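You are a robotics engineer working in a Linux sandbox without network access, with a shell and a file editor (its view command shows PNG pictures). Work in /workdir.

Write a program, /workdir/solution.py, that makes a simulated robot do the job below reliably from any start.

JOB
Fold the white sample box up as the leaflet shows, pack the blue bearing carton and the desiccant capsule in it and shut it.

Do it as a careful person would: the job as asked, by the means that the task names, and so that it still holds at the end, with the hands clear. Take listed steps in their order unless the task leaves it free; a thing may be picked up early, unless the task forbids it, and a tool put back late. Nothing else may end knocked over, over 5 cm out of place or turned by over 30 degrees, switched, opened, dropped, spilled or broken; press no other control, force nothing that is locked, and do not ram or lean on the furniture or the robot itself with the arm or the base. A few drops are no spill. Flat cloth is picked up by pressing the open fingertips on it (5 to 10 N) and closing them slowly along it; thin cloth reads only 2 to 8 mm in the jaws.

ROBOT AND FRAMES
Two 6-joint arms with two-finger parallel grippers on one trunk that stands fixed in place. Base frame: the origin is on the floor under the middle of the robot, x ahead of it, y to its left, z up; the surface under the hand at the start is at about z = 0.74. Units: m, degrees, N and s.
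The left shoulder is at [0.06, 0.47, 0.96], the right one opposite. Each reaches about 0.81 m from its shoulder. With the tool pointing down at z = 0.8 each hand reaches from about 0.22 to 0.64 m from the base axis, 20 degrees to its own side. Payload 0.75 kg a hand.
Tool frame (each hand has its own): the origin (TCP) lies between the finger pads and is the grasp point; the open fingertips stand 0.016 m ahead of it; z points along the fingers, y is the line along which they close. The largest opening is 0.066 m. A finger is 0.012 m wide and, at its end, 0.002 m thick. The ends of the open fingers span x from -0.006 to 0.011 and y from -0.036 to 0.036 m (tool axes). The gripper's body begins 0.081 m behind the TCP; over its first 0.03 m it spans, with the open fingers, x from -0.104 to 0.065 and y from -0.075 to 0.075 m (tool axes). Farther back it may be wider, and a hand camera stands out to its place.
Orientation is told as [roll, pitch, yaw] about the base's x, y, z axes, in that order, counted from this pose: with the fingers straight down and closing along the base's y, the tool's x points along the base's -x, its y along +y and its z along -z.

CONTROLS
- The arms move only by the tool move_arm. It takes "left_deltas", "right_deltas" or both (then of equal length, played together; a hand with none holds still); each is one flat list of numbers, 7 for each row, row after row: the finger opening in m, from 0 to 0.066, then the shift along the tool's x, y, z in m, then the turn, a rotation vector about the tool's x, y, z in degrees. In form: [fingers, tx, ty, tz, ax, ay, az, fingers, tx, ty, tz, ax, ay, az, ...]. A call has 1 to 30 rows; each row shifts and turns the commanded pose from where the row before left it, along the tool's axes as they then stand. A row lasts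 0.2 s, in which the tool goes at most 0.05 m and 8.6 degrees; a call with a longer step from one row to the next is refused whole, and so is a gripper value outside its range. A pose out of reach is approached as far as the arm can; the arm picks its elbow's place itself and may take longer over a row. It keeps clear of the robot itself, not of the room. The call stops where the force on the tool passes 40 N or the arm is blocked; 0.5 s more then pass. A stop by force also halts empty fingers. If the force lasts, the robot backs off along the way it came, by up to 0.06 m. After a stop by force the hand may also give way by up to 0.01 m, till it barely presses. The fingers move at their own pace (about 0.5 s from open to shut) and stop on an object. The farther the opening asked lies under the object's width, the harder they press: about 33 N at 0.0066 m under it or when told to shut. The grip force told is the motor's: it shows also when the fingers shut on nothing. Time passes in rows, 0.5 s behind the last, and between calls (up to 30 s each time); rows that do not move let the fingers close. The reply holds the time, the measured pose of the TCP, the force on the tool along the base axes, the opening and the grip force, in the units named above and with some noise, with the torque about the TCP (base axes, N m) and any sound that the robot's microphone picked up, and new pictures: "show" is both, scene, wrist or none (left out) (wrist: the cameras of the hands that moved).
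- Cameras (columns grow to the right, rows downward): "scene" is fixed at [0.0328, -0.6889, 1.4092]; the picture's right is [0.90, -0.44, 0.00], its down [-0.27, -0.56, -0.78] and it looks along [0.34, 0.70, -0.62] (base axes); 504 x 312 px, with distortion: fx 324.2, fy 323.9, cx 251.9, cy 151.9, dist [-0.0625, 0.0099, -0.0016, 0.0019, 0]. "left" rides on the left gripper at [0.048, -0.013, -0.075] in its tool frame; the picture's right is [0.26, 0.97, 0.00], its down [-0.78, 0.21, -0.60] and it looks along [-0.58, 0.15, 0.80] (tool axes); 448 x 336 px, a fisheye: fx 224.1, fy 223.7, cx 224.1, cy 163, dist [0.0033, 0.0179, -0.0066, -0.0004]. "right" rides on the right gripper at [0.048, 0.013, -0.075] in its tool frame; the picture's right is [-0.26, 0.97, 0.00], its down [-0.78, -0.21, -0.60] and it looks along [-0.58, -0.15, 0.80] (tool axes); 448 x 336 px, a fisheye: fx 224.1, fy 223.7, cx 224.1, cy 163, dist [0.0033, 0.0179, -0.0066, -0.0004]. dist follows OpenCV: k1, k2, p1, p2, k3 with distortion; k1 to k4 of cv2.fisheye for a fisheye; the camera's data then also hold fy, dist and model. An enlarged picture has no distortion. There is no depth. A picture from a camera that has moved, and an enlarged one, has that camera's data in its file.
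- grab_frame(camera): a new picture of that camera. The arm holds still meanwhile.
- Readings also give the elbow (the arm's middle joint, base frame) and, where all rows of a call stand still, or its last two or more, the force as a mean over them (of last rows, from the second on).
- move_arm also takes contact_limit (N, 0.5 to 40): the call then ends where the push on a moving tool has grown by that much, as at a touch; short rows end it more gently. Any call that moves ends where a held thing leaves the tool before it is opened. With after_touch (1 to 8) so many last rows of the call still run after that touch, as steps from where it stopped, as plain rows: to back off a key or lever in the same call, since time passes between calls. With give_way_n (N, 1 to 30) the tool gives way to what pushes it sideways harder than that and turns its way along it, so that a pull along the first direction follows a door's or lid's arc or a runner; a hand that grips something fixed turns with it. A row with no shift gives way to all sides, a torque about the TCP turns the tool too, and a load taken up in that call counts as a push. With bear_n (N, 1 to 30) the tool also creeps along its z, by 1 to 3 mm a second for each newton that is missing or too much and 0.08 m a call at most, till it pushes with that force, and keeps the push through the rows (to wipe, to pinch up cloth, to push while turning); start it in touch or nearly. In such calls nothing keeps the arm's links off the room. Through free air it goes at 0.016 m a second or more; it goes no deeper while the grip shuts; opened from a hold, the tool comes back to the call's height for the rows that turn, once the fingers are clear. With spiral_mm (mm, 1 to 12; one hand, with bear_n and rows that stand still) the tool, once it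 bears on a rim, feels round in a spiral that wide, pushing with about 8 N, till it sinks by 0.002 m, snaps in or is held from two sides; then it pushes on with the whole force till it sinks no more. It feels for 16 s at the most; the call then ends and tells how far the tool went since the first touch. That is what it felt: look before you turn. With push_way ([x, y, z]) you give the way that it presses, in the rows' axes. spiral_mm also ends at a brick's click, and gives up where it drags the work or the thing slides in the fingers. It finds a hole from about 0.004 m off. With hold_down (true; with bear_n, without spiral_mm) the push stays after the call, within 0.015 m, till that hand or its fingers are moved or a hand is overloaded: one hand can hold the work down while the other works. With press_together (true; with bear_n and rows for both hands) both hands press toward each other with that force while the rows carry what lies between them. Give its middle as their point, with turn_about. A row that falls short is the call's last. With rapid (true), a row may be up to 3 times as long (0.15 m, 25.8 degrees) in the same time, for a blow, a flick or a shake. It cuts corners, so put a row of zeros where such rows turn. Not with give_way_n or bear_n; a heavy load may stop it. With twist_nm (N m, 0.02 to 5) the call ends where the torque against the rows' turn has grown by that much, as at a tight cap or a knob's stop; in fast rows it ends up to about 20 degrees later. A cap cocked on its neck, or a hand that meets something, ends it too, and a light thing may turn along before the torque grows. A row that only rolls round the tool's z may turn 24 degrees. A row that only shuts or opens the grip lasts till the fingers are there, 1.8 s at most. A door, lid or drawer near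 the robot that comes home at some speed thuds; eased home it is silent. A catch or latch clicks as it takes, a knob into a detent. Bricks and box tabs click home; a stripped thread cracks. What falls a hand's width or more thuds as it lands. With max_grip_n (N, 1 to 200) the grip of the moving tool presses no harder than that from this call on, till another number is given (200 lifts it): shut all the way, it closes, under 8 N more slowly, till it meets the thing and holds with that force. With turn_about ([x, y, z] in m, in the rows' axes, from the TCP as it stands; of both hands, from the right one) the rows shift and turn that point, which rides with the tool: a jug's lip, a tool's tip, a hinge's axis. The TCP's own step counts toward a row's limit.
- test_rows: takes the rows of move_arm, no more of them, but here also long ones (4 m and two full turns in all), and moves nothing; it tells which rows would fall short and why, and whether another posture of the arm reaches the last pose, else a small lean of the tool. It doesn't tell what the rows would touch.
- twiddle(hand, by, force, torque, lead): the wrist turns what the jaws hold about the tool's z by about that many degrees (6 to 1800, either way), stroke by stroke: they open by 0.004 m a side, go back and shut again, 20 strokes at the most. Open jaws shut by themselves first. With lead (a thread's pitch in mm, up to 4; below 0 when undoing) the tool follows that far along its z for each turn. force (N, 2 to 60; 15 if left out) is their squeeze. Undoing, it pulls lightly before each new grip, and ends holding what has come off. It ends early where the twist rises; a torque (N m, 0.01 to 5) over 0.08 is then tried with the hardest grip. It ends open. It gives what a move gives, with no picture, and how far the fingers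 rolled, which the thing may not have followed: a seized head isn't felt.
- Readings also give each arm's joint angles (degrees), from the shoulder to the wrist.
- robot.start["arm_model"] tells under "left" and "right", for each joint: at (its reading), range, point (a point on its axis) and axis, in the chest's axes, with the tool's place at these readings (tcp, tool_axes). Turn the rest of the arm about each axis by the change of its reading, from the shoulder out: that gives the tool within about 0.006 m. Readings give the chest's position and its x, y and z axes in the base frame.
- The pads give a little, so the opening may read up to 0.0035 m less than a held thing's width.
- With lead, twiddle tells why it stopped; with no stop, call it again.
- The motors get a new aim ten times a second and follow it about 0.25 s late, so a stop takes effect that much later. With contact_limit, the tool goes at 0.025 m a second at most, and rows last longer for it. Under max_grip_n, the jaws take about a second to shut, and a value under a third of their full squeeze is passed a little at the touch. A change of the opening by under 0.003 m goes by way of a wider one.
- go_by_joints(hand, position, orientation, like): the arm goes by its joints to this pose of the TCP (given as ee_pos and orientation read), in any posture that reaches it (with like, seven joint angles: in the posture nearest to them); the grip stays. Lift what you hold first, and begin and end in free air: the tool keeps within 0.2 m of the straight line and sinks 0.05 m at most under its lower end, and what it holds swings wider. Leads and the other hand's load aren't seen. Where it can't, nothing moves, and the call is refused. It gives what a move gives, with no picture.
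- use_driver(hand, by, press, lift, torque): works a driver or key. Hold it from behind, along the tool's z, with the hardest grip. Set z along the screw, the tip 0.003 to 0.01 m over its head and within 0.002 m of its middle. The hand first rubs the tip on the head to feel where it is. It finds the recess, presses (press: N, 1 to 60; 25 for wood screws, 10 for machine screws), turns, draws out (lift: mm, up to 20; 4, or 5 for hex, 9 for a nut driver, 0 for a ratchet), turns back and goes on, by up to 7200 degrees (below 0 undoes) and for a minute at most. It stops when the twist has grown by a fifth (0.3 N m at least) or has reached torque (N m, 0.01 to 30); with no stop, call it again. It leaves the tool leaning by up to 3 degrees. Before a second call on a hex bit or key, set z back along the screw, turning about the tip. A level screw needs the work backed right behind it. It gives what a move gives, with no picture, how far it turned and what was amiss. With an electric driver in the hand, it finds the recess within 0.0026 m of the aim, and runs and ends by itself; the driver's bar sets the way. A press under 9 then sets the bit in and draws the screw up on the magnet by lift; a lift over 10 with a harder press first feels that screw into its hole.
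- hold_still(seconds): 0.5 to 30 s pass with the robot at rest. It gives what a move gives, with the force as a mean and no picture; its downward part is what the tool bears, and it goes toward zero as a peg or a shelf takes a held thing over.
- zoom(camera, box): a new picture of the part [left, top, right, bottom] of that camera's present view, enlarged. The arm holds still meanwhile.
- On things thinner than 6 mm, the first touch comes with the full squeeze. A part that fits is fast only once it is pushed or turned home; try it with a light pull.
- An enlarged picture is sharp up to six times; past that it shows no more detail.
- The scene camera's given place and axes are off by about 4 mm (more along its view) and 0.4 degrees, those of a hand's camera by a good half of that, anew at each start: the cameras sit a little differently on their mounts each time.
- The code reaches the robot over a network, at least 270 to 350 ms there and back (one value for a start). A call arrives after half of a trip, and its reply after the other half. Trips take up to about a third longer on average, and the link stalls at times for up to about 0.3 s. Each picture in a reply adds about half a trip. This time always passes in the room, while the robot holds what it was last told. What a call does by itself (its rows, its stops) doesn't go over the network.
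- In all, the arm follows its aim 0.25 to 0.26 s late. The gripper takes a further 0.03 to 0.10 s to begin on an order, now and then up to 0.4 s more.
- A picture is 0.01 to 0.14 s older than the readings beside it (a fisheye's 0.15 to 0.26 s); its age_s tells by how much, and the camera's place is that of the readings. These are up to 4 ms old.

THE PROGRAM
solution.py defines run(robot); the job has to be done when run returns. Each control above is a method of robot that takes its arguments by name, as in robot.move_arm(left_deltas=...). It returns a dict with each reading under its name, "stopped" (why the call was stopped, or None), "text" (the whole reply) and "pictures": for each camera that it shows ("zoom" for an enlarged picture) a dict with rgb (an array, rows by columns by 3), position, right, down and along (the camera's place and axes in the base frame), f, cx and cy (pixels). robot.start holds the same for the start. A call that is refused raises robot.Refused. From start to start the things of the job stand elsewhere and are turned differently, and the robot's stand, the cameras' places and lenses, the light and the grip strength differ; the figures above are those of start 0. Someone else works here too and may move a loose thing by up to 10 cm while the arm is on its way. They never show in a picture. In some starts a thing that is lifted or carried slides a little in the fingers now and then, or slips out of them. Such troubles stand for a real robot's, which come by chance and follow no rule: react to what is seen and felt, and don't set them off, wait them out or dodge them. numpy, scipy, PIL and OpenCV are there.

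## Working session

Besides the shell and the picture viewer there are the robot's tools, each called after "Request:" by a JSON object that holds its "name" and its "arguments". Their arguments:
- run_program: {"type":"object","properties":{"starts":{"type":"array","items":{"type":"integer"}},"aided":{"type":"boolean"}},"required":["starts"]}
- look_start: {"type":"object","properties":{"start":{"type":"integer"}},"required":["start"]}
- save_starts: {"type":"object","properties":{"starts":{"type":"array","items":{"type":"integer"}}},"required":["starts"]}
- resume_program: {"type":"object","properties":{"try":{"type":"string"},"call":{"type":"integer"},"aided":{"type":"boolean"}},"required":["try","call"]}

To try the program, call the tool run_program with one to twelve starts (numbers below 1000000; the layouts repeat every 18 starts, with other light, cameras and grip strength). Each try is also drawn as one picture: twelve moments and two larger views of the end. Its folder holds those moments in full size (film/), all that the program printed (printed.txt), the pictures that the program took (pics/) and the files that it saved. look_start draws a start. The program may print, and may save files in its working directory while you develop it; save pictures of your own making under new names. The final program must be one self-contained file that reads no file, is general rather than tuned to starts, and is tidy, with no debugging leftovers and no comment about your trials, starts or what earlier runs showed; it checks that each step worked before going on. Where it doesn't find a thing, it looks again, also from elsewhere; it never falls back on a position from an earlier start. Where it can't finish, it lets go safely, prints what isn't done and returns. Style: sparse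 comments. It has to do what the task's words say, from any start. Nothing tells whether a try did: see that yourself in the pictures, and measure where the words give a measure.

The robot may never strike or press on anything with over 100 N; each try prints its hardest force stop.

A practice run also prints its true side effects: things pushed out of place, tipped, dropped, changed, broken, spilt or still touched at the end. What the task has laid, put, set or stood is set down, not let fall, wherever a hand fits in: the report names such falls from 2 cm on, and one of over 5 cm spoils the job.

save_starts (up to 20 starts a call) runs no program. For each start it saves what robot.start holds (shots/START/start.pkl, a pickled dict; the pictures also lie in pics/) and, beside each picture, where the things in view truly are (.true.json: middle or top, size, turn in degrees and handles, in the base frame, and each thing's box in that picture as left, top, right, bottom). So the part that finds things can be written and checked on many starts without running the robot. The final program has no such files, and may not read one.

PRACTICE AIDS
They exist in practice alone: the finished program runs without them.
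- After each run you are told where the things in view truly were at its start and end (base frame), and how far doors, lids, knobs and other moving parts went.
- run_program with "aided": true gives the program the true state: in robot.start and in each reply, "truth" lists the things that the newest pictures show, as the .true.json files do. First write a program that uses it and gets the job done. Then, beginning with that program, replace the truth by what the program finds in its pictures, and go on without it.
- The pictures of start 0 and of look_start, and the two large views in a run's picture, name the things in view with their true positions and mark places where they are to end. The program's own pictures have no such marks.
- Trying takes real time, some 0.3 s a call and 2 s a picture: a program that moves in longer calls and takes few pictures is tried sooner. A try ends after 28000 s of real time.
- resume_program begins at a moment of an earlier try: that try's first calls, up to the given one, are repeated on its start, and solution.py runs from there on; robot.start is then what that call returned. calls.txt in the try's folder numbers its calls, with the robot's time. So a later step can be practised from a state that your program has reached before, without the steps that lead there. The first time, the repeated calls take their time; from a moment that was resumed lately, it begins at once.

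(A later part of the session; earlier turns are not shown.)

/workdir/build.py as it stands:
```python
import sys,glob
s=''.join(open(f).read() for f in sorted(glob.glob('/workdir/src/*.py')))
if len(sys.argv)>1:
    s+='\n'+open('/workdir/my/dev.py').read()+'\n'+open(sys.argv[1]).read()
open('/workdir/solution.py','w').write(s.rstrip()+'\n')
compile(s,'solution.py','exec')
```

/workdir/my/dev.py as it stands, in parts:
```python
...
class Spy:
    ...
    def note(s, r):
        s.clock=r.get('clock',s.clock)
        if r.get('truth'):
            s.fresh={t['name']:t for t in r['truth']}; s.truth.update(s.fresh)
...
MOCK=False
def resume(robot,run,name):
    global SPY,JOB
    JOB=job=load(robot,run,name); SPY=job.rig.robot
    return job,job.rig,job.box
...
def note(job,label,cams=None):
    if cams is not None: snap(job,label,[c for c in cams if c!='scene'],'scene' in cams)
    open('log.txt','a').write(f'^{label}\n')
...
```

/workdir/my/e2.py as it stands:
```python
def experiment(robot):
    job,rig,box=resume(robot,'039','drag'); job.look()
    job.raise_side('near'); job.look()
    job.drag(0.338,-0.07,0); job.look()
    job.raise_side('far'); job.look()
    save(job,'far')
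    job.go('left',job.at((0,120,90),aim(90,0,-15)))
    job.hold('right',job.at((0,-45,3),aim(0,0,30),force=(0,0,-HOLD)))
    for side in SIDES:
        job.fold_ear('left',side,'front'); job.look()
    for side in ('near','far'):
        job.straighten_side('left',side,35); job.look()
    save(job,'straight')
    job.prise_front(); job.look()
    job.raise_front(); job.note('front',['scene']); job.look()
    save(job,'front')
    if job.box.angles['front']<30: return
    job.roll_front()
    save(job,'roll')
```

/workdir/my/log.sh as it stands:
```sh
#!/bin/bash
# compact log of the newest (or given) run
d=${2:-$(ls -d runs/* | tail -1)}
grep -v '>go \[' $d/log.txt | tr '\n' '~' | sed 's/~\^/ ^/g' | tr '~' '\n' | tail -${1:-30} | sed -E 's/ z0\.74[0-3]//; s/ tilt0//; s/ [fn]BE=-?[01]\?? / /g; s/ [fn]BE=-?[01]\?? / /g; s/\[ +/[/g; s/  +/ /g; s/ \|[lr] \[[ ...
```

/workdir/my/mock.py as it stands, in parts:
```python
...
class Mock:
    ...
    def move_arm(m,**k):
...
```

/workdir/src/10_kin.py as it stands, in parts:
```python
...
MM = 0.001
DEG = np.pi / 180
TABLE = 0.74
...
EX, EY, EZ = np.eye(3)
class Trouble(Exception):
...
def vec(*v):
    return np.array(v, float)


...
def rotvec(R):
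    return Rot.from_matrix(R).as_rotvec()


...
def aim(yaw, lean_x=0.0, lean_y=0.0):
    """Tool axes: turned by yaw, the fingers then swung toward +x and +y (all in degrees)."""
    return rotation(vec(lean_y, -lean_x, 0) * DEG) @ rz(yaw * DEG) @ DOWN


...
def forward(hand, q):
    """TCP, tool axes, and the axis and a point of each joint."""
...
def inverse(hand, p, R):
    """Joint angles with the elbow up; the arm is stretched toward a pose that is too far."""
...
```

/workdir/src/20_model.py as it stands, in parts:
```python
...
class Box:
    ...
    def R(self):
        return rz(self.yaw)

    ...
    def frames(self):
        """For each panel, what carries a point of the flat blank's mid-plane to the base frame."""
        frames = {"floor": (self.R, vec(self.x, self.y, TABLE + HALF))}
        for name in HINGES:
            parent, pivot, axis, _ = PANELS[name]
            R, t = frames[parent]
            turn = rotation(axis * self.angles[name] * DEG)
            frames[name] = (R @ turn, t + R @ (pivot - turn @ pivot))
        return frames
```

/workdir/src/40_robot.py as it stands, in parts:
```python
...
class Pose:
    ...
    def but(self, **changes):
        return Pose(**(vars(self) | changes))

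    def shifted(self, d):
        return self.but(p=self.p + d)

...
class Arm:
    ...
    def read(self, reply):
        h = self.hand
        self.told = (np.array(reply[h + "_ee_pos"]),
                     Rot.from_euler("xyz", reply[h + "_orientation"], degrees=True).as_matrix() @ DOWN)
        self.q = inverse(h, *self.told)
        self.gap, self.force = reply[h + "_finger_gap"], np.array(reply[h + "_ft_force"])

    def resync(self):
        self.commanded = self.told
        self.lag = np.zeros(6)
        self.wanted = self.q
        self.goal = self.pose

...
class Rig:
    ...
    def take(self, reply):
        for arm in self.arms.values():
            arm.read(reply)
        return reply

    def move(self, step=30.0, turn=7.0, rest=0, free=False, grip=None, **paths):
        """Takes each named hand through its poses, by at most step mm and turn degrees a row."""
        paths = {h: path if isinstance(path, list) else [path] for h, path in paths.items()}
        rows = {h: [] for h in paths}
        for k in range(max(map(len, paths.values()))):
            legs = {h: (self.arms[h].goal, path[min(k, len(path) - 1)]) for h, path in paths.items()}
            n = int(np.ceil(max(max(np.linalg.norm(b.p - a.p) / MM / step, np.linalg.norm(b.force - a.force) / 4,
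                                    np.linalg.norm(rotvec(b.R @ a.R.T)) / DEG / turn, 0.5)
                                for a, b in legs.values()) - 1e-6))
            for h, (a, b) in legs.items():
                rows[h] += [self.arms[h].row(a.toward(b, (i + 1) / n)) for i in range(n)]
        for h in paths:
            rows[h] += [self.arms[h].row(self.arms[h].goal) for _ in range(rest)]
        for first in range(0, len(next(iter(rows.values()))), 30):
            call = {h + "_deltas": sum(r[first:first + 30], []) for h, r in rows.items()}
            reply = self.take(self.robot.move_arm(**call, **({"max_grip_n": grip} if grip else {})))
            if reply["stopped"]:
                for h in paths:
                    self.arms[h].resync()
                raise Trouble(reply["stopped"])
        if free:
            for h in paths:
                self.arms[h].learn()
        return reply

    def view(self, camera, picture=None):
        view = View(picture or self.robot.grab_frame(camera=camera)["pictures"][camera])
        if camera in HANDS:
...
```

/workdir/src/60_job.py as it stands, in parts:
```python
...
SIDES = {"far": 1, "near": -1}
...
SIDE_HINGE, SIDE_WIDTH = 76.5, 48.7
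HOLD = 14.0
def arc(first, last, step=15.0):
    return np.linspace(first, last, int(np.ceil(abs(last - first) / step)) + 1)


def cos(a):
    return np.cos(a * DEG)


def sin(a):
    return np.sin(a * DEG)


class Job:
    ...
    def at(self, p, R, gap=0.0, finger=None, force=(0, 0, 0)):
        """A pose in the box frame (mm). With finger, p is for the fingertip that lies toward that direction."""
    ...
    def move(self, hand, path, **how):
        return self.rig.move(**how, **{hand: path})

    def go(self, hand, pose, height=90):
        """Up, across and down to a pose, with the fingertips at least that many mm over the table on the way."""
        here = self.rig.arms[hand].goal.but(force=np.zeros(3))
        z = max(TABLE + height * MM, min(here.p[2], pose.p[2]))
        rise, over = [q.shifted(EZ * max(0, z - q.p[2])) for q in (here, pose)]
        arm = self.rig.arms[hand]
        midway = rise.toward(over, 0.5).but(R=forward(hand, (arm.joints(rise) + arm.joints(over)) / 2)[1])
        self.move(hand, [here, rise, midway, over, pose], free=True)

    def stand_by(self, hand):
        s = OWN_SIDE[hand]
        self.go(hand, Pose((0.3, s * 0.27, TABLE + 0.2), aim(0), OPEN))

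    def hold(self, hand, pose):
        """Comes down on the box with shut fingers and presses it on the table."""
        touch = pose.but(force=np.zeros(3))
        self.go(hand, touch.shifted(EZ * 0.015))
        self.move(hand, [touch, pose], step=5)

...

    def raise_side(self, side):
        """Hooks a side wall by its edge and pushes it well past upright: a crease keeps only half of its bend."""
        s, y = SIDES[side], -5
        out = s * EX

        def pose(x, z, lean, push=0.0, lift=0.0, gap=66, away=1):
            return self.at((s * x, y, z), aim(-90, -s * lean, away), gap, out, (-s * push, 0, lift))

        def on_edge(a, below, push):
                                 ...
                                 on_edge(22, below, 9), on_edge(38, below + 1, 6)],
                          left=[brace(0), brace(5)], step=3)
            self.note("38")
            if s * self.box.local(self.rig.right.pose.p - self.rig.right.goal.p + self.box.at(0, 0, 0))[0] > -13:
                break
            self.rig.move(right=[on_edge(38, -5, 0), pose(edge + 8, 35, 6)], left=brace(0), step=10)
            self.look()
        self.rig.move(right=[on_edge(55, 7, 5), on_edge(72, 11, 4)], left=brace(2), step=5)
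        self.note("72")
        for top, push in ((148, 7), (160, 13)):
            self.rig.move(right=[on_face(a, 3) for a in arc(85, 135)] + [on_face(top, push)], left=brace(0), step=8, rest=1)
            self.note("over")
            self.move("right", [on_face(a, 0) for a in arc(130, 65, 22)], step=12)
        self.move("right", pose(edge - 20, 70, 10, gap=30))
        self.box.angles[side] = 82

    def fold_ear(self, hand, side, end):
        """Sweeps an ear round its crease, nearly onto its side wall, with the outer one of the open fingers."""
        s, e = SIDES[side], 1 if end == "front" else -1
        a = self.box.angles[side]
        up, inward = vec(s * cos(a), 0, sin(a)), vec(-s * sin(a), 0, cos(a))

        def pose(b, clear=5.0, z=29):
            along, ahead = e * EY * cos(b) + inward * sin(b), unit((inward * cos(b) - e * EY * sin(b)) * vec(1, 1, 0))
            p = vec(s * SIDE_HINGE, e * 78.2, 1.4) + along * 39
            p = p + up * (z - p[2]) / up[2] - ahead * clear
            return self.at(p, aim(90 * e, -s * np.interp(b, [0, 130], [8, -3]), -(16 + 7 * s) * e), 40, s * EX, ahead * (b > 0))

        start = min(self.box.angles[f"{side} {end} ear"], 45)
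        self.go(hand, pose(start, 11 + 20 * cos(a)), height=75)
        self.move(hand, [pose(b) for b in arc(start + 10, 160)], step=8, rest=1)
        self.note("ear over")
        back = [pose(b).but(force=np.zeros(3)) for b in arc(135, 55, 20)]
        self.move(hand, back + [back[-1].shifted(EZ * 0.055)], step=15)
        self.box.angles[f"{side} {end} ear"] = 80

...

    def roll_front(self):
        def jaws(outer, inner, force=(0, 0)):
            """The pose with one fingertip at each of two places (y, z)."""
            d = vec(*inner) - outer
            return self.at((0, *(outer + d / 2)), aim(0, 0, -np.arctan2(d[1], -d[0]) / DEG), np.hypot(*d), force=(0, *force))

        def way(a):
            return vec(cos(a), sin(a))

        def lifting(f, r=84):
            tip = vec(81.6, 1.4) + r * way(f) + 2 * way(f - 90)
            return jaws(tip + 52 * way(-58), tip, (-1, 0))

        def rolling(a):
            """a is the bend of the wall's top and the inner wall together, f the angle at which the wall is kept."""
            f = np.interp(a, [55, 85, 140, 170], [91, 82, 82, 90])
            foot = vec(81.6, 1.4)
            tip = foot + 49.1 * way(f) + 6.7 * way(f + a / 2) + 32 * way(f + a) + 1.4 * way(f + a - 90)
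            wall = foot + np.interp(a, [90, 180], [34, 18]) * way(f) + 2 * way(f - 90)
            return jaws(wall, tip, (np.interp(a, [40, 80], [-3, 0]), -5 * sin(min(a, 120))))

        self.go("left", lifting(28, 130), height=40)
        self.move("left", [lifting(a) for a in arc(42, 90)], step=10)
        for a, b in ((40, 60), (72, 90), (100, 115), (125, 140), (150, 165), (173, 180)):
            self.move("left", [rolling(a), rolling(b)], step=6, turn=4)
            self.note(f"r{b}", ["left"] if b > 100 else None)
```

```bash
cd /workdir; my/log.sh 30 runs/048_start3 | cut -c1-170; sed -n '/^def experiment/,$p' runs/048_start3/solution.py
```

```text
 [68] .343 -0.076 -0.6 far=136 fFE=-3 fBE=-3 near=61 |r*[35 -3 33] e[2 2 2] g31 F[14 10 -2] 
 [69] .343 -0.076 -0.6 far=75 fFE=-1 near=61 |r*[85 -4 38] e[1 1 -0] g30 F[-13 -9 2] 
 [70] .343 -0.076 -0.6 far=142 fFE=-16 fBE=-16 near=61 |r*[30 -3 29] e[2 2 6] g32 F[15 8 6] 
 [71] .343 -0.076 -1.1 far=80 fFE=-4 fBE=-4 near=61 |r*[83 -4 37] e[-1 1 -0] g30 F[-13 -11 3] 
 [72] .343 -0.077 -1.1 far=148 fFE=-28 fBE=-28 near=61 |r*[27 -3 25] e[2 2 9] g32 F[16 9 13] 
 [73] .343 -0.077 -1.1 far=84 fFE=-18 fBE=-18 near=61 |r*[85 -4 39] e[1 2 1] g30 F[-13 -10 2] 
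 [74] .343 -0.077 -1.1 far=161 fFE=-77 fBE=-76 near=61 |r*[23 -1 17] e[0 4 8] g32 F[9 9 20] 
 [75] .343 -0.077 -1.1 far=90 fFE=-38 fBE=-38 near=61 |r*[85 -4 38] e[0 1 0] g30 F[-13 -10 2] 
def experiment(robot):
    job,rig,box=resume(robot,'040','far'); job.look(); s=1
    def face(a,push,gap=30):
        return job.at((s*(SIDE_HINGE+40*cos(a)+1.4*sin(a)),-5,1.4+40*sin(a)-1.4*cos(a)),aim(-90,-s*np.interp(a,[120,160],[12,0]),10),gap,s*EX,(-s*push*sin(a),0,push*cos(a)))
    for top,push in ((138,3),(150,8),(160,14),(172,19)):
        job.move('right',[face(58,0).shifted(EZ*.02),face(58,0)]+[face(a,3) for a in arc(75,135)]+[face(top,push)],step=8,rest=2); job.note(f'{top} {push}')
        job.move('right',[face(a,0) for a in arc(130,58,20)],step=12); job.note('free')
```

```bash
cd /workdir; python3 - <<'E'
s=open('src/60_job.py').read()
s=s.replace("for top, push in ((148, 7), (160, 13)):","for top, push in ((150, 8), (168, 16)):")
s=s.replace('''        self.note("72")\n''','''        self.note("72")\n        self.look()\n''')
i=s.index("    def roll_front")
s=s[:i]+'''    def roll_front(self):
        """Folds the inner wall down with one finger while the other keeps the front wall upright."""
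        foot = vec(81.6, 1.4)

        def way(a):
            return vec(cos(a), sin(a))

        def jaws(tip, lean, wall, force=(0, 0)):
            """One fingertip at tip (y, z), the other just outside a front wall that stands at that angle."""
            gap = min(66, ((foot - tip) @ way(wall - 90) + 1.4) / (way(-lean) @ way(wall - 90)))
            return self.at((0, *(tip + way(-lean) * gap / 2)), aim(0, 0, -lean), gap, force=(0, *force))

        def on_inner(wall, heading, r):
            top = np.interp(heading, [120, 200, 260], [100, 125, 160])
            return foot + 49.1 * way(wall) + 6.7 * way(top) + r * way(heading) + 1.4 * way(heading - 90)

        def lifting(wall, r=84):
            tip = foot + r * way(wall) + 2 * way(wall - 90)
            return self.at((0, *(tip + 26 * way(-58))), aim(0, 0, -58), 52, force=(0, -1, 0))

        def pressing(heading, r, lean):
            return jaws(on_inner(93, heading, r), lean, 86, 3 * way(heading + 90))

        def drawing(heading):
            lean = np.interp(heading, [170, 205], [28, 0])
            tip = on_inner(88, heading, 48.5) - 7 * way(90 - lean)
            if tip[1] < 12:
                tip = vec(on_inner(88, heading, min(48.5, 43 / -sin(heading)))[0], 12)
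            return jaws(tip, lean, 88, (0, -2 * (heading < 235)))

        self.go("left", lifting(28, 130), height=40)
        self.move("left", [lifting(a) for a in arc(42, 90)], step=10)
        self.move("left", [pressing(130, 34, 55), pressing(150, 38, 42), pressing(165, 42, 32)], step=6, turn=4)
        self.note("pressed")
        self.move("left", [pressing(165, 51, 28), drawing(170).shifted(self.box.R @ vec(0, -8, 0) * MM)], step=4, turn=4)
        self.note("hooked", ["left"])
        for a, b in ((170, 178), (186, 195), (205, 220), (232, 245), (258, 270)):
            self.move("left", [drawing(a), drawing(b)], step=4, turn=4)
            self.note(f"r{b}", ["left"])
'''
open('src/60_job.py','w').write(s)
E
python3 build.py my/e2.py; LIM=10 LX=.60 python3 my/mock.py 3
```

```text
CHECKPOINT far mock call 64
CHECKPOINT straight mock call 79
CHECKPOINT front mock call 87
  ! _mv:926<roll_front:795 box=-11(l:root+ b:inner)
  ! _mv:926<roll_front:800 hands=9(l:rail r:rail)
CHECKPOINT roll mock call 96
clock 178
```

Request:
{"name": "resume_program", "arguments": {"try": "039_start3", "call": 36, "aided": true}}

```text
start 3: the program ran to its end; ended at 274 s after 63 calls; force stops 0; side effects: sample box is still touched; picture: runs/050_start3/film.png
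truly, at the start (base frame, m): white sample box middle [0.365, -0.04, 0.741], turned -171.0 degrees; blue bearing carton middle [0.42, 0.308, 0.75], turned -102.0 degrees; white sample box inside top [0.365, -0.042, 0.743], turned -171.0 degrees; desiccant capsule middle [0.245, 0.352, 0.75], turned 86.0 degrees; white sample box right side middle [0.265, -0.056, 0.741], turned to -0.0 degrees (shut 90.0, open 0.0); white sample box front wall middle [0.347, 0.065, 0.741], turned to -0.0 degrees (shut 90.0, open 0.0); white sample box left side middle [0.464, -0.023, 0.741], turned to -0.0 degrees (shut 90.0, open 0.0); white sample box wall top middle [0.343, 0.092, 0.741], turned to -0.0 degrees (shut 90.0, open 0.0); white sample box back wall middle [0.382, -0.145, 0.741], turned to -0.0 degrees (shut 90.0, open 0.0); white sample box right front ear middle [0.247, 0.05, 0.741], turned to -0.0 degrees (shut 90.0, open 0.0); white sample box right back ear middle [0.282, -0.161, 0.741], turned to 0.0 degrees (shut 90.0, open 0.0); white sample box inner wall middle [0.338, 0.12, 0.741], turned to 0.0 degrees (shut 90.0, open 0.0); white sample box left front ear middle [0.447, 0.083, 0.741], turned to -0.0 degrees (shut 90.0, open 0.0); white sample box left back ear middle [0.482, -0.128, 0.741], turned to 0.0 degrees (shut 90.0, open 0.0); white sample box lid middle [0.399, -0.244, 0.741], turned to 0.0 degrees (shut 90.0, open 0.0); white sample box right lid wing middle [0.309, -0.262, 0.741], turned to 0.0 degrees (shut 90.0, open 0.0)
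truly, at the end (base frame, m): white sample box middle [0.348, -0.075, 0.741], turned -179.0 degrees; blue bearing carton middle [0.42, 0.308, 0.75], turned -102.0 degrees; white sample box inside top [0.348, -0.076, 0.743], turned -179.0 degrees; desiccant capsule middle [0.245, 0.352, 0.75], turned 86.0 degrees; white sample box back wall middle [0.349, -0.181, 0.741], turned to 0.2 degrees (shut 90.0, open 0.0); white sample box left side middle [0.429, -0.074, 0.766], turned to 78.8 degrees (shut 90.0, open 0.0); white sample box left back ear middle [0.442, -0.177, 0.763], turned to -24.7 degrees (shut 90.0, open 0.0); white sample box right back ear middle [0.251, -0.181, 0.752], turned to 0.4 degrees (shut 90.0, open 0.0); white sample box right side middle [0.249, -0.076, 0.752], turned to 26.1 degrees (shut 90.0, open 0.0); white sample box inner wall middle [0.346, 0.087, 0.742], turned to -0.0 degrees (shut 90.0, open 0.0); white sample box left front ear middle [0.4, 0.007, 0.771], turned to 84.0 degrees (shut 90.0, open 0.0); white sample box wall top middle [0.346, 0.06, 0.742], turned to 0.4 degrees (shut 90.0, open 0.0); white sample box lid middle [0.35, -0.282, 0.742], turned to -0.2 degrees (shut 90.0, open 0.0); white sample box front wall middle [0.347, 0.032, 0.742], turned to -0.0 degrees (shut 90.0, open 0.0); white sample box left lid wing middle [0.441, -0.284, 0.742], turned to 0.2 degrees (shut 90.0, open 0.0); white sample box right lid wing middle [0.259, -0.286, 0.742], turned to 0.2 degrees (shut 90.0, open 0.0)
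truly, parts that move: white sample box right side turns from 90 (shut) to 0 (open) degrees: -0 at the start, -0 to 56.1 on the way, 26.1 at the end; white sample box front wall turns from 90 (shut) to 0 (open) degrees: -0 at the start, -0.1 to 0.7 on the way, -0 at the end; white sample box left side turns from 90 (shut) to 0 (open) degrees: -0 at the start, -0 to 147.9 on the way, 78.8 at the end; white sample box wall top turns from 90 (shut) to 0 (open) degrees: -0 at the start, -0 to 1.1 on the way, 0.4 at the end; white sample box back wall turns from 90 (shut) to 0 (open) degrees: -0 at the start, -0.1 to 0.2 on the way, 0.2 at the end; white sample box right front ear turns from 90 (shut) to 0 (open) degrees: -0 at the start, -0 to 0.3 on the way, 0.2 at the end; white sample box right back ear turns from 90 (shut) to 0 (open) degrees: 0 at the start, 0 to 0.5 on the way, 0.4 at the end; white sample box inner wall turns from 90 (shut) to 0 (open) degrees: 0 at the start, 0 to 0 on the way, -0 at the end
CHECKPOINT far 050_start3 call 74
CHECKPOINT straight 050_start3 call 90
CHECKPOINT front 050_start3 call 99
```

```bash
cd /workdir; my/log.sh 44 | cut -c1-190; grep -i -o '.\{30\}click.\{40\}' runs/050_start3/text.txt
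```

```text
raise_side [44] .397 -0.072 10.4 near=33 |l*[22 33 3] e[0 8 0] g0 F[12 -4 12] |r*[-67 -10 29] e[14 -5 -1] g66 F[-8 -2 -10] ^38
raise_side [45] .397 -0.072 10.4 near=12 |l*[22 33 3] e[0 8 0] g0 F[4 -4 14] |r*[-98 -5 36] e[2 0 -2] g66 F[8 10 -6] 
raise_side [46] .397 -0.072 10.4 near=12 |r*[-89 -5 4] e[4 0 1] g66 F[-11 -5 6] 
raise_side [47] .406 -0.069 13.5 near=49 |l*[14 28 3] e[-8 3 0] g0 F[9 -5 12] |r*[-63 -9 31] e[18 -4 2] g66 F[-3 4 -12] ^38
raise_side [48] .406 -0.069 13.5 near=21 |l*[14 28 3] e[-8 3 0] g0 F[-2 2 20] |r*[-98 -6 37] e[2 -1 -1] g66 F[8 9 -5] 
raise_side [49] .407 -0.069 13.9 near=21 |r*[-84 -9 4] e[9 -4 1] g66 F[-10 -7 3] 
raise_side [50] .411 -0.068 15.0 near=56 |l*[11 26 3] e[-11 1 0] g0 F[8 -3 14] |r*[-62 -12 31] e[20 -7 2] g66 F[-2 2 -10] ^38
raise_side [51] .411 -0.068 15.0 near=26 |l*[11 26 3] e[-11 1 0] g0 F[2 -10 11] |r*[-99 -6 37] e[1 -1 -2] g66 F[10 8 -5] 
raise_side [52] .411 -0.068 15.0 near=26 |l*[6 26 3] e[-16 1 0] g0 F[-1 5 16] |r*[-38 -13 44] e[18 -8 5] g66 F[-10 -7 2] ^72
raise_side [53] .411 -0.068 15.0 near=26 |l*[6 26 3] e[-16 1 0] g0 F[-6 7 16] |r*[-20 -21 14] e[8 -15 -10] g30 F[-10 -5 3] ^over
raise_side [54] .411 -0.068 15.0 near=26 |r*[-78 -6 37] e[1 -1 -2] g30 F[10 7 -7] 
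raise_side [55] .412 -0.068 15.0 near=26 |l*[7 26 3] e[-15 1 0] g0 F[-4 4 15] |r*[-26 -19 5] e[-2 -14 -7] g32 F[-18 -9 26] ^over
raise_side [56] .412 -0.068 15.0 near=26 |r*[-78 -7 38] e[2 -1 -1] g30 F[10 7 -6] 
raise_side [57] .412 -0.068 15.0 near=26 |r*[-88 -6 73] e[2 -1 0] g30 F[1 -1 -8] 
drag [60] .415 -0.068 14.5 near=26 |l*[-0 105 6] e[-0 0 3] g0 F[-5 13 11] |r*[-1 -149 3] e[-1 1 -0] g0 F[-8 -2 10] 
drag [61] .415 -0.068 14.5 near=26 |l*[-0 105 5] e[-0 0 2] g0 F[-3 5 15] |r*[-0 -149 2] e[-0 1 -1] g0 F[3 -0 19] 
drag [62] .351 -0.071 1.7 near=26 |l*[9 111 5] e[9 6 2] g0 F[10 -7 3] |r*[6 -155 3] e[6 -5 -0] g0 F[10 2 1] 
drag [63] .350 -0.072 2.3 near=26 |l*[0 105 33] e[0 0 0] g0 F[7 -10 -9] |r*[-1 -150 34] e[-1 0 1] g0 F[6 3 -7] 
raise_side>hold [66] .350 -0.072 2.3 near=26 |l*[-19 25 3] e[3 0 0] g0 F[-1 1 20] 
raise_side [67] .350 -0.072 2.3 near=26 |r*[93 -4 3] e[0 1 -0] g66 F[13 6 -4] 
raise_side [68] .347 -0.074 0.6 far=36 near=26 |l*[-21 24 3] e[1 -1 0] g0 F[-14 10 25] |r*[81 -9 33] e[-1 -4 0] g66 F[25 9 -4] ^38
raise_side [69] .347 -0.074 0.6 far=73 near=26 |l*[-21 24 3] e[1 -1 0] g0 F[-4 2 20] |r*[56 -3 42] e[-1 2 3] g66 F[17 9 -1] ^72
raise_side [70] .346 -0.074 0.6 far=141 fFE=-11 fBE=-11 near=26 |l*[-19 25 3] e[3 -0 0] g0 F[-5 5 20] |r*[32 -4 30] e[3 2 6] g31 F[15 9 6] ^over
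raise_side [71] .346 -0.074 0.5 far=73 near=26 |r*[82 -6 39] e[3 -1 -0] g30 F[-14 -12 2] 
raise_side [72] .346 -0.074 0.5 far=148 fFE=-28 fBE=-28 near=26 |l*[-19 25 3] e[3 -0 0] g0 F[-3 2 20] |r*[30 -5 24] e[6 -0 12] g30 F[11 7 23] ^over
raise_side [73] .346 -0.074 0.5 far=82 fFE=-25 fBE=-25 near=26 |r*[82 -6 38] e[3 -1 -1] g30 F[-14 -11 3] 
raise_side [74] .346 -0.074 0.5 far=82 fFE=-25 fBE=-25 near=26 |r*[94 -4 71] e[3 1 -1] g30 F[-11 -9 2] 
go [75] .347 -0.075 0.6 far=82 fFE=-25 fBE=-25 near=26 |l*[-1 119 90] e[-1 -1 -0] g0 F[-1 1 -5] 
hold [77] .347 -0.075 0.6 far=82 fFE=-25 fBE=-25 near=26 |r*[1 -46 3] e[1 -1 0] g0 F[-4 -3 25] 
fold_ear [79] .347 -0.075 0.6 far=79 fFE=162 fBE=-25 near=26 |l*[46 43 29] e[4 -0 1] g40 F[-10 13 2] ^ear over
fold_ear [80] .347 -0.075 0.6 far=79 fFE=84 fBE=-25 near=26 |l*[31 105 84] e[-0 0 -1] g40 F[-0 -0 -7] 
fold_ear [82] .347 -0.075 0.6 far=79 fFE=84 fBE=-25 near=26 |l*[-89 39 70] e[-11 -6 42] g40 F[7 -16 -5] 
fold_ear [83] .347 -0.075 0.6 far=79 fFE=84 fBE=-25 near=26 |l*[-89 39 70] e[-11 -5 42] g40 F[7 -16 -4] ^ear over
fold_ear [84] .347 -0.075 0.6 far=79 fFE=84 fBE=-25 near=26 |l*[-43 103 128] e[-1 -2 43] g40 F[1 0 -7] 
straighten_side [86] .347 -0.075 0.6 far=79 fFE=84 fBE=-25 near=26 |l*[-43 42 77] e[16 6 43] g45 F[-7 14 0] 
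straighten_side [87] .347 -0.075 0.6 far=79 fFE=84 fBE=-25 near=26 |l*[-103 34 122] e[-2 -1 38] g45 F[0 -0 -7] 
straighten_side [89] .347 -0.075 0.6 far=79 fFE=84 fBE=-25 near=26 |l*[38 26 71] e[-21 -9 37] g45 F[15 -18 -4] 
straighten_side [90] .347 -0.075 0.6 far=79 fFE=84 fBE=-25 near=26 |l*[66 33 121] e[-1 -2 36] g45 F[1 -3 -7] 
prise_front [92] .348 -0.075 0.6 far=79 fFE=84 fBE=-25 near=26 |l*[-7 141 45] e[-7 -12 40] g66 F[-8 9 2] 
prise_front [93] .348 -0.075 0.6 far=79 fFE=84 fBE=-25 near=26 |l*[-9 112 95] e[-9 -15 45] g66 F[-9 11 0] ^prised
prise_front [94] .348 -0.075 0.6 far=79 fFE=84 fBE=-25 near=26 |l*[-2 174 75] e[-2 -4 39] g66 F[8 -12 -4] 
raise_front [96] .348 -0.075 0.6 far=79 fFE=84 fBE=-25 near=26 |l*[-0 128 90] e[-0 -7 43] g66 F[-1 1 -8] ^under
raise_front [97] .348 -0.075 0.6 far=79 fFE=84 fBE=-25 near=26 |l*[-1 53 129] e[-1 -5 41] g66 F[-7 9 3] ^90
raise_front [98] .348 -0.075 0.6 far=79 fFE=84 fBE=-25 near=26 |l*[1 187 128] e[1 -2 40] g66 F[6 -5 -7] ^front
```

```bash
cd /workdir; grep -A12 -e '^--- 8[12]$' runs/050_start3/text.txt | cut -c1-420 | head -40; grep '\[8[01]|' runs/050_start3/log.txt
```

```text
--- 81
clock: 220.7
left_ee_pos: [0.2109, 0.0442, 0.8272]
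left_orientation: [-9.8, 8.7, 87.5]
left_ft_force: [3.0, -10.5, 0.7]
left_torque: [0.29, 0.21, 0.08]
left_finger_gap: 0.0399
left_gripper_force: 0.0
left_joint angles: [73.3, 24.2, 0.0, 104.4, -9.9, 40.3, 168.5]
left_elbow: [0.1104, 0.3014, 1.2071]
left hand out of reach, approached as far as the arm can: row 9 (row 9: the arm would meet the robot's body; short by 0.025 m and 1.0 degrees)
right_ee_pos: [0.3524, -0.1312, 0.76]
right_orientation: [29.6, 1.6, 1.8]
--
--- 82
clock: 227.5
left_ee_pos: [0.2581, -0.032, 0.8254]
left_orientation: [2.6, 10.0, 87.9]
left_ft_force: [7.2, -16.3, -4.7]
left_torque: [0.18, 0.21, -0.02]
left_finger_gap: 0.0401
left_gripper_force: 0.2
left_joint angles: [66.0, 40.5, 0.0, 74.6, 8.0, 57.3, 149.7]
left_elbow: [0.1584, 0.2476, 1.1498]
right_ee_pos: [0.3525, -0.1312, 0.76]
right_orientation: [29.7, 1.6, 1.8]
right_ft_force: [-3.6, -2.9, 26.6]
fold_ear [80|218s] box 0.347 -0.075 z0.741 0.6 tilt0 far=79 fFE=84 fBE=-25 near=26 |l*[ 31 105 84] e[-0 0 -1] g40 F[-0 -0 -7] |r [ 1 -46  3] e[ 1 -1 0] g0 F[-3 -3 25] 
fold_ear>go [81|221s] box 0.347 -0.075 z0.741 0.6 tilt0 far=79 fFE=84 fBE=-25 near=26 |l*[-132 116  72] e[ 9 -1 40] g40 F[ 3 -11  1] |r [ 0 -45  3] e[ 1 -1 0] g0 F[-4 -2 25] 
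```

```bash
cd /workdir; python3 - <<'E'
s=open('src/60_job.py').read()
i=s.index("    def raise_side"); j=s.index("    def fold_ear")
s=s[:i]+'''    def beside(self, s, x, y, z, lean=6, push=0.0, lift=0.0, gap=66, away=1):
        """The right hand with its outer finger at a side wall, pushing inward and lifting."""
        return self.at((s * x, y, z), aim(-90, -s * lean, away), gap, s * EX, (-s * push, 0, lift))

    def brace(self, s, y, push=0.0):
        return self.at((-s * 22, y, 3), aim(0, 0, -40), force=(s * push, 0, -HOLD))

    def hook_side(self, side):
        """Bends a flat side wall up by the friction on its edge, so that a finger can then get behind it."""
        s, y, edge = SIDES[side], 8, SIDE_HINGE + SIDE_WIDTH

        def pose(x, z, push=0.0, lift=0.0):
            return self.beside(s, x, y, z, push=push, lift=lift)

        def on_edge(a, push):
            return pose(SIDE_HINGE + SIDE_WIDTH * cos(a) - 0.6, SIDE_WIDTH * sin(a) - 3, push, min(a / 6, 2))

        self.go("right", pose(edge + 6, 15), height=70)
        self.hold("left", self.brace(s, 16))
        self.move("right", [pose(edge + 6, 0), pose(edge + 6, 0, 0, -1.5), pose(edge, 0, 3, -1.5)], step=5)
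        self.rig.move(right=[pose(edge, 0, 4, -4), pose(edge, 0, 9, -4), on_edge(5, 9), on_edge(22, 8), on_edge(40, 5)],
                      left=[self.brace(s, 16), self.brace(s, 16, 3)], step=3)
        self.note("hooked")
        self.rig.move(right=[pose(edge - 8, 35), pose(edge + 10, 35)], left=self.brace(s, 16), step=10)

    def raise_side(self, side):
        """Pushes a side wall far past upright, twice: a crease keeps only about half of its bend."""
        s, y, start = SIDES[side], -5, min(self.box.angles[side], 72)

        def on_edge(a, push, clear=0.0):
            below = np.clip(SIDE_WIDTH * sin(a) - 2, 0, 7 + a / 18)
            return self.beside(s, SIDE_HINGE + SIDE_WIDTH * cos(a) - below * 0.2 + clear, y,
                               SIDE_WIDTH * sin(a) - below, push=push * cos(a / 2), lift=push / 3)

        def on_face(a, push):
            return self.beside(s, SIDE_HINGE + 39 * cos(a) + 1.4 * sin(a), y, 1.4 + 39 * sin(a) - 1.4 * cos(a),
                               np.interp(a, [120, 160], [12, 6]), push * sin(a), push * cos(a), 30,
                               np.interp(a, [120, 150], [8, 15]))

        self.go("right", on_edge(start, 0, 8), height=70)
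        self.hold("left", self.brace(s, 25))
        self.move("right", [on_edge(start, 3)] + [on_edge(a, 4) for a in arc(start + 4, 76)], step=5)
        self.note("72")
        for top, push in ((150, 8), (170, 18)):
            self.move("right", [on_face(a, 3) for a in arc(85, 135)] + [on_face(top, push)], step=8, rest=1)
            self.note("over")
            self.move("right", [on_face(a, 0) for a in arc(130, 65, 22)], step=12)
        self.move("right", self.beside(s, 105, y, 70, 10, gap=30))
        self.box.angles[side] = 85

'''+s[j:]
s=s.replace('''        touch = pose.but(force=np.zeros(3))
        self.go(hand, touch.shifted(EZ * 0.015))
''','''        touch, here = pose.but(force=np.zeros(3)), self.rig.arms[hand].goal
        if np.linalg.norm(here.p - pose.p) < 0.03:
            self.move(hand, [here.but(force=np.zeros(3)).shifted(EZ * 0.008), touch.shifted(EZ * 0.01)], step=10)
        else:
            self.go(hand, touch.shifted(EZ * 0.015))
''')
s=s.replace('''        z = max(TABLE + height * MM, min(here.p[2], pose.p[2]))
''','''        near = np.linalg.norm((here.p - pose.p)[:2]) < 0.03 and np.linalg.norm(rotvec(here.R @ pose.R.T)) < 20 * DEG
        z = max(TABLE + height * MM * (not near), min(here.p[2], pose.p[2]))
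''')
open('src/60_job.py','w').write(s)
s=open('src/40_robot.py').read()
s=s.replace('''                raise Trouble(reply["stopped"])
''','''                raise Trouble(reply["stopped"])
            short = [h for h in paths if f"{h} hand out of reach" in reply["text"]]
            if short:
                for h in paths:
                    self.arms[h].resync(forward(h, self.arms[h].q - self.arms[h].sag)[:2] if h in short
                                        else self.arms[h].commanded)
                raise Trouble(f"the {short[0]} hand fell short")
''')
s=s.replace('''    def resync(self):
        self.commanded = self.told
''','''    def resync(self, commanded=None):
        self.commanded = commanded or self.told
''')
open('src/40_robot.py','w').write(s)
s=open('my/e2.py').read()
s=s.replace("    job.raise_side('near'); job.look()\n","    side(job,'near')\n").replace("    job.raise_side('far'); job.look()\n","    side(job,'far')\n")
s=s.replace("def experiment",'''def side(job,name):
    for k in range(3):
        job.hook_side(name); job.look()
        if MOCK: job.box.angles[name]=15
        if job.box.angles[name]>7: break
    job.raise_side(name); job.look()
    assert job.box.angles[name]>70
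def experiment''').replace("for side in","for name in").replace("'left',side","'left',name")
open('my/e2.py','w').write(s)
E
python3 build.py my/e2.py; LIM=10 LX=.60 python3 my/mock.py 3
```

```text
  ! hook_side:693<side:964 hands=7(l:bracket r:lens)
CHECKPOINT far mock call 72
CHECKPOINT straight mock call 87
CHECKPOINT front mock call 95
  ! _mv:944<roll_front:813 box=-11(l:root+ b:inner)
  ! _mv:944<roll_front:818 hands=9(l:rail r:rail)
CHECKPOINT roll mock call 104
clock 197
```

Request:
{"name": "resume_program", "arguments": {"try": "039_start3", "call": 36, "aided": true}}

```text
start 3: the program ran to its end; ended at 94 s after 5 calls; force stops 1, the hardest at 40 N; side effects: sample box is still touched; picture: runs/051_start3/film.png
truly, at the start (base frame, m): white sample box middle [0.365, -0.04, 0.741], turned -171.0 degrees; blue bearing carton middle [0.42, 0.308, 0.75], turned -102.0 degrees; white sample box inside top [0.365, -0.042, 0.743], turned -171.0 degrees; desiccant capsule middle [0.245, 0.352, 0.75], turned 86.0 degrees; white sample box right side middle [0.265, -0.056, 0.741], turned to -0.0 degrees (shut 90.0, open 0.0); white sample box front wall middle [0.347, 0.065, 0.741], turned to -0.0 degrees (shut 90.0, open 0.0); white sample box left side middle [0.464, -0.023, 0.741], turned to -0.0 degrees (shut 90.0, open 0.0); white sample box wall top middle [0.343, 0.092, 0.741], turned to -0.0 degrees (shut 90.0, open 0.0); white sample box back wall middle [0.382, -0.145, 0.741], turned to -0.0 degrees (shut 90.0, open 0.0); white sample box right front ear middle [0.247, 0.05, 0.741], turned to -0.0 degrees (shut 90.0, open 0.0); white sample box right back ear middle [0.282, -0.161, 0.741], turned to 0.0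 degrees (shut 90.0, open 0.0); white sample box inner wall middle [0.338, 0.12, 0.741], turned to 0.0 degrees (shut 90.0, open 0.0); white sample box left front ear middle [0.447, 0.083, 0.741], turned to -0.0 degrees (shut 90.0, open 0.0); white sample box left back ear middle [0.482, -0.128, 0.741], turned to 0.0 degrees (shut 90.0, open 0.0); white sample box lid middle [0.399, -0.244, 0.741], turned to 0.0 degrees (shut 90.0, open 0.0); white sample box right lid wing middle [0.309, -0.262, 0.741], turned to 0.0 degrees (shut 90.0, open 0.0)
truly, at the end (base frame, m): white sample box middle [0.38, -0.081, 0.741], turned -178.0 degrees; blue bearing carton middle [0.42, 0.308, 0.75], turned -102.0 degrees; white sample box inside top [0.38, -0.082, 0.743], turned -178.0 degrees; white sample box right side middle [0.278, -0.085, 0.742], turned to 0.0 degrees (shut 90.0, open 0.0); white sample box left side middle [0.481, -0.077, 0.742], turned to 0.3 degrees (shut 90.0, open 0.0); white sample box front wall middle [0.375, 0.026, 0.742], turned to 0.1 degrees (shut 90.0, open 0.0); white sample box right front ear middle [0.274, 0.022, 0.742], turned to 0.1 degrees (shut 90.0, open 0.0); white sample box right back ear middle [0.283, -0.191, 0.742], turned to 0.3 degrees (shut 90.0, open 0.0); white sample box left front ear middle [0.476, 0.031, 0.742], turned to 0.2 degrees (shut 90.0, open 0.0); white sample box wall top middle [0.374, 0.053, 0.742], turned to 0.9 degrees (shut 90.0, open 0.0); white sample box back wall middle [0.384, -0.187, 0.741], turned to 0.0 degrees (shut 90.0, open 0.0); white sample box inner wall middle [0.373, 0.081, 0.742], turned to 0.0 degrees (shut 90.0, open 0.0); white sample box left back ear middle [0.485, -0.182, 0.742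], turned to 0.3 degrees (shut 90.0, open 0.0); white sample box right lid wing middle [0.297, -0.295, 0.742], turned to 0.3 degrees (shut 90.0, open 0.0); white sample box lid middle [0.388, -0.288, 0.741], turned to -0.0 degrees (shut 90.0, open 0.0); white sample box left lid wing middle [0.479, -0.287, 0.742], turned to 0.2 degrees (shut 90.0, open 0.0)
truly, parts that move: white sample box right side turns from 90 (shut) to 0 (open) degrees: -0 at the start, -0 to 0.1 on the way, 0 at the end; white sample box front wall turns from 90 (shut) to 0 (open) degrees: -0 at the start, -0 to 0.1 on the way, 0.1 at the end; white sample box left side turns from 90 (shut) to 0 (open) degrees: -0 at the start, -0 to 0.3 on the way, 0.3 at the end; white sample box wall top turns from 90 (shut) to 0 (open) degrees: -0 at the start, -0 to 1.1 on the way, 0.9 at the end; white sample box back wall turns from 90 (shut) to 0 (open) degrees: -0 at the start, -0 to -0 on the way, 0 at the end; white sample box right front ear turns from 90 (shut) to 0 (open) degrees: -0 at the start, -0 to 0.1 on the way, 0.1 at the end; white sample box right back ear turns from 90 (shut) to 0 (open) degrees: 0 at the start, 0 to 0.3 on the way, 0.3 at the end; white sample box inner wall turns from 90 (shut) to 0 (open) degrees: 0 at the start, 0 to 0 on the way, 0 at the end
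move:579 < hook_side:693 < side:964 < experiment:971 < run:912 Trouble('stopped in row 6 (left hand): the force on the tool passed its limit at 40 N (the readings are from after the stop); the commanded pose is now the measured one')
```

```bash
cd /workdir; my/log.sh 58 | cut -c1-180 | sed 's/^side>//'; grep -i -o '.\{30\}click.\{40\}' runs/051_start3/text.txt
```

```text
hook_side>hold [39] .373 -0.083 1.1 T=1 |l*[24 15 3] e[2 -1 0] g0 F[2 -4 18] 
hook_side [40] .373 -0.083 1.1 T=1 |r*[-94 11 4] e[-2 3 1] g66 F[-15 -11 14] 
hook_side [41] .380 -0.081 2.3 |l*[29 17 4] e[7 1 1] g0 F[2 -1 0] |r*[-89 10 5] e[-8 2 -27] g66 F[-3 -6 1] stopped in row 6 (left hand): the force on the tool passed its limit
```

```bash
cd /workdir; grep -e '^---' -e 'left_joint' -e 'left_ft' -e 'left_torque' -e 'stopped' runs/051_start3/text.txt | tail -14 | cut -c1-200; grep -A22 -e '^--- 4[14]$' runs/050_start3/text.txt | grep -e '^---' -e 'left_joint' -e 'left_ft' -e left_torque
```

```text
left_joint angles: [50.0, 53.4, 0.0, 70.8, 48.4, 32.3, 11.6]
--- 39
left_ft_force: [2.4, -3.6, 17.9]
left_torque: [-0.26, 0.42, 0.06]
left_joint angles: [50.2, 54.7, 0.0, 70.8, 48.6, 30.9, 9.6]
--- 40
left_ft_force: [2.1, -3.4, 17.6]
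left_torque: [-0.27, 0.42, 0.05]
left_joint angles: [50.2, 54.7, 0.0, 70.8, 48.5, 30.8, 9.6]
--- 41
left_ft_force: [1.8, -0.7, 0.5]
left_torque: [0.06, 0.23, -0.19]
left_joint angles: [49.8, 54.6, 0.0, 70.8, 48.4, 30.9, 9.7]
stopped in row 6 (left hand): the force on the tool passed its limit at 40 N (the readings are from after the stop); the commanded pose is now the measured one
--- 41
left_ft_force: [11.7, -3.3, 19.8]
left_torque: [-0.21, -0.18, 0.18]
left_joint angles: [49.0, 53.2, 0.0, 73.8, 50.9, 31.1, 6.1]
--- 42
--- 44
left_ft_force: [11.9, -2.4, 12.5]
left_torque: [-0.14, -0.21, 0.15]
left_joint angles: [48.7, 51.8, 0.0, 76.4, 50.3, 29.2, 8.8]
--- 45
```

```bash
cd /workdir; cat > my/e3.py <<'E'
def experiment(robot):
    job,rig,box=resume(robot,'039','drag'); job.look(); spy=rig.robot
    orig=spy.move_arm
    def split(**k):
        if len(k)<2: return orig(**k)
        n=len(k['left_deltas'])//7
        for i in range(min(n,9)):
            r=orig(**{h:v[7*i:7*i+7] for h,v in k.items()})
            print(i+1,r['left_joint angles'],r['left_ft_force'],r['left_torque'],np.round(k['left_deltas'][7*i:7*i+7],4))
        raise Trouble('end')
    spy.move_arm=split
    job.hook_side('near')
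E
python3 build.py my/e3.py
```

```text
(no output)
```

Request:
{"name": "resume_program", "arguments": {"try": "039_start3", "call": 36, "aided": true}}

```text
start 3: the program ran to its end; ended at 101 s after 13 calls; force stops 0; side effects: sample box is still touched; sample box right side is still touched; picture: runs/052_start3/film.png
truly, at the start (base frame, m): white sample box middle [0.365, -0.04, 0.741], turned -171.0 degrees; blue bearing carton middle [0.42, 0.308, 0.75], turned -102.0 degrees; white sample box inside top [0.365, -0.042, 0.743], turned -171.0 degrees; desiccant capsule middle [0.245, 0.352, 0.75], turned 86.0 degrees; white sample box right side middle [0.265, -0.056, 0.741], turned to -0.0 degrees (shut 90.0, open 0.0); white sample box front wall middle [0.347, 0.065, 0.741], turned to -0.0 degrees (shut 90.0, open 0.0); white sample box left side middle [0.464, -0.023, 0.741], turned to -0.0 degrees (shut 90.0, open 0.0); white sample box wall top middle [0.343, 0.092, 0.741], turned to -0.0 degrees (shut 90.0, open 0.0); white sample box back wall middle [0.382, -0.145, 0.741], turned to -0.0 degrees (shut 90.0, open 0.0); white sample box right front ear middle [0.247, 0.05, 0.741], turned to -0.0 degrees (shut 90.0, open 0.0); white sample box right back ear middle [0.282, -0.161, 0.741], turned to 0.0 degrees (shut 90.0, open 0.0); white sample box inner wall middle [0.338, 0.12, 0.741], turned to 0.0 degrees (shut 90.0, open 0.0); white sample box left front ear middle [0.447, 0.083, 0.741], turned to -0.0 degrees (shut 90.0, open 0.0); white sample box left back ear middle [0.482, -0.128, 0.741], turned to 0.0 degrees (shut 90.0, open 0.0); white sample box lid middle [0.399, -0.244, 0.741], turned to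 0.0 degrees (shut 90.0, open 0.0); white sample box right lid wing middle [0.309, -0.262, 0.741], turned to 0.0 degrees (shut 90.0, open 0.0)
truly, at the end (base frame, m): white sample box middle [0.38, -0.08, 0.741], turned -177.0 degrees; blue bearing carton middle [0.42, 0.308, 0.75], turned -102.0 degrees; white sample box inside top [0.38, -0.081, 0.743], turned -177.0 degrees; white sample box right side middle [0.28, -0.085, 0.746], turned to 9.8 degrees (shut 90.0, open 0.0); white sample box left side middle [0.481, -0.075, 0.742], turned to 0.4 degrees (shut 90.0, open 0.0); white sample box front wall middle [0.375, 0.026, 0.742], turned to 0.2 degrees (shut 90.0, open 0.0); white sample box right front ear middle [0.274, 0.022, 0.746], turned to 0.1 degrees (shut 90.0, open 0.0); white sample box right back ear middle [0.285, -0.191, 0.746], turned to 0.4 degrees (shut 90.0, open 0.0); white sample box left front ear middle [0.476, 0.033, 0.742], turned to 0.2 degrees (shut 90.0, open 0.0); white sample box wall top middle [0.373, 0.054, 0.742], turned to 1.0 degrees (shut 90.0, open 0.0); white sample box back wall middle [0.386, -0.186, 0.741], turned to 0.0 degrees (shut 90.0, open 0.0); white sample box inner wall middle [0.372, 0.082, 0.742], turned to -0.0 degrees (shut 90.0, open 0.0); white sample box left back ear middle [0.487, -0.18, 0.742], turned to 0.0 degrees (shut 90.0, open 0.0); white sample box right lid wing middle [0.3, -0.295, 0.742], turned to 0.3 degrees (shut 90.0, open 0.0); white sample box lid middle [0.391, -0.287, 0.742], turned to -0.0 degrees (shut 90.0, open 0.0); white sample box left lid wing middle [0.482, -0.285, 0.742], turned to 0.2 degrees (shut 90.0, open 0.0)
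truly, parts that move: white sample box right side turns from 90 (shut) to 0 (open) degrees: -0 at the start, -0 to 9.8 on the way, 9.8 at the end; white sample box front wall turns from 90 (shut) to 0 (open) degrees: -0 at the start, -0 to 0.2 on the way, 0.2 at the end; white sample box left side turns from 90 (shut) to 0 (open) degrees: -0 at the start, -0 to 0.4 on the way, 0.4 at the end; white sample box wall top turns from 90 (shut) to 0 (open) degrees: -0 at the start, -0 to 1.1 on the way, 1 at the end; white sample box back wall turns from 90 (shut) to 0 (open) degrees: -0 at the start, -0 to -0 on the way, 0 at the end; white sample box right front ear turns from 90 (shut) to 0 (open) degrees: -0 at the start, -0 to 0.1 on the way, 0.1 at the end; white sample box right back ear turns from 90 (shut) to 0 (open) degrees: 0 at the start, 0 to 0.4 on the way, 0.4 at the end; white sample box inner wall turns from 90 (shut) to 0 (open) degrees: 0 at the start, 0 to 0 on the way, -0 at the end
1 [50.3, 54.7, 0.0, 70.8, 48.5, 30.8, 9.6] [2.6, -4.4, 17.4] [-0.31, 0.38, 0.07] [ 0.  0.  0. -0. -0.  0.  0.]
2 [50.3, 54.7, 0.0, 70.8, 48.5, 30.8, 9.6] [6.3, -5.4, 18.0] [-0.29, 0.17, 0.19] [ 0.     0.011 -0.004  0.004 -0.047  1.178  0.602]
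3 [50.2, 54.7, 0.0, 70.8, 48.5, 30.9, 9.3] [13.8, -12.3, 15.7] [-0.09, 0.1, -0.05] [ 0.     0.011 -0.004  0.004 -0.057  1.177  0.603]
4 [50.2, 54.6, 0.0, 70.8, 48.6, 30.9, 9.3] [13.9, -11.4, 16.0] [-0.14, 0.1, -0.09] [ 0.  0. -0.  0. -0.  0.  0.]
5 [49.8, 54.5, 0.0, 71.0, 48.5, 30.9, 9.2] [12.7, -8.6, 17.6] [-0.2, 0.07, 0.14] [ 0.  0.  0.  0. -0.  0.  0.]
6 [49.7, 54.6, 0.0, 71.0, 48.5, 30.9, 9.2] [11.0, -7.3, 18.3] [-0.08, 0.2, -0.12] [ 0.  0.  0.  0. -0.  0.  0.]
7 [49.7, 54.5, 0.0, 71.0, 48.6, 30.8, 9.2] [10.7, -4.9, 17.4] [-0.09, 0.15, -0.16] [ 0.  0.  0.  0. -0.  0.  0.]
8 [49.7, 54.5, 0.0, 71.0, 48.6, 30.8, 9.2] [11.2, -5.8, 17.6] [-0.11, 0.15, -0.08] [ 0.  0.  0.  0. -0.  0.  0.]
9 [49.7, 54.5, 0.0, 71.0, 48.6, 30.8, 9.2] [10.3, -4.7, 17.5] [-0.11, 0.12, -0.06] [ 0.  0.  0.  0. -0.  0.  0.]
split:971 < move:575 < hook_side:693 < experiment:973 < run:912 Trouble('end')
```

```bash
cd /workdir; my/log.sh 9 | cut -c1-150
```

```text
hook_side>split [41] .373 -0.083 1.1 T=1 |l*[25 15 3] e[3 -1 0] g0 F[2 -4 17] |r*[-94 11 4] e[-13 3 -28] g66 F[-11 -3 13] 
hook_side>split [42] .373 -0.082 1.1 T=1 |l*[25 15 3] e[3 -1 0] g0 F[6 -6 18] |r*[-92 11 4] e[-11 3 -27] g66 F[-14 -2 10] 
hook_side>split [43] .373 -0.082 1.1 T=1 |l*[25 15 3] e[3 -1 0] g0 F[13 -13 16] |r*[-91 11 5] e[-11 3 -27] g66 F[-18 -1 11] 
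hook_side>split [44] .373 -0.082 1.5 T=1 |l*[25 15 3] e[3 -1 0] g0 F[13 -12 16] |r*[-91 11 5] e[-10 3 -27] g66 F[-18 -1 9] 
hook_side>split [45] .379 -0.080 2.3 T=1 |l*[28 18 4] e[6 2 1] g0 F[12 -9 18] |r*[-86 10 5] e[-5 2 -27] g66 F[-17 -2 1] 
hook_side>split [46] .380 -0.080 2.9 T=1 |l*[29 18 3] e[7 2 0] g0 F[11 -8 18] |r*[-85 10 5] e[-4 2 -27] g66 F[-14 5 -8] 
hook_side>split [47] .380 -0.080 2.9 T=1 near=4 |l*[29 18 3] e[7 2 0] g0 F[11 -5 17] |r*[-84 10 9] e[-4 2 -23] g66 F[-14 2 -10] 
hook_side>split [48] .380 -0.080 2.9 T=1 near=6 |l*[29 18 3] e[7 2 0] g0 F[11 -6 18] |r*[-84 10 10] e[-4 2 -22] g66 F[-14 1 -10] 
hook_side>split [49] .380 -0.080 2.9 T=1 near=9 |l*[29 18 3] e[7 2 0] g0 F[10 -5 18] |r*[-84 10 13] e[-3 2 -19] g66 F[-14 1 -10] 
```

```bash
cd /workdir; cat > my/e3.py <<'E'
def experiment(robot):
    job,rig,box=resume(robot,'039','drag'); job.look(); spy=rig.robot
    for h,P in (('left',job.at((0,100,3),aim(0,0,-20),force=(0,0,-10))),('right',job.at((0,-100,3),aim(0,0,20),force=(0,0,-10)))):
        job.hold(h,P); a=rig.arms[h]; qc0=inverse(h,*a.commanded); D=[]
        def to(qc):
            p,R=forward(h,qc)[:2]; p0,R0=a.commanded
            row=[0.,*(R0.T@(p-p0)),*(rotvec(R0.T@R)/DEG)]; a.commanded=(p,R)
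            r=rig.take(spy.move_arm(**{h+'_deltas':[float(x) for x in row]+[0.]*21}))
            tcp,_,ax,pt=forward(h,a.q); tau=np.cross(ax,tcp-pt)@a.force+ax@np.array(r[h+'_torque'])
            D.append((qc-a.q,-tau)); return D[-1]
        e0,t0=to(qc0); print(h,'base',(e0/DEG).round(2),t0.round(2))
        for j,d in enumerate((0.8,0.4,0.4,2,1.2,2)):
            e1,t1=to(qc0+np.eye(6)[j]*d*DEG); e2,t2=to(qc0-np.eye(6)[j]*d*DEG)
            print(j+1,'de',((e1-e2)/DEG).round(2),'dtau',(t1-t2).round(2),'k',round((t1-t2)[j]/(e1-e2)[j],1))
        to(qc0); job.stand_by(h)
E
python3 build.py my/e3.py
```

```text
(no output)
```

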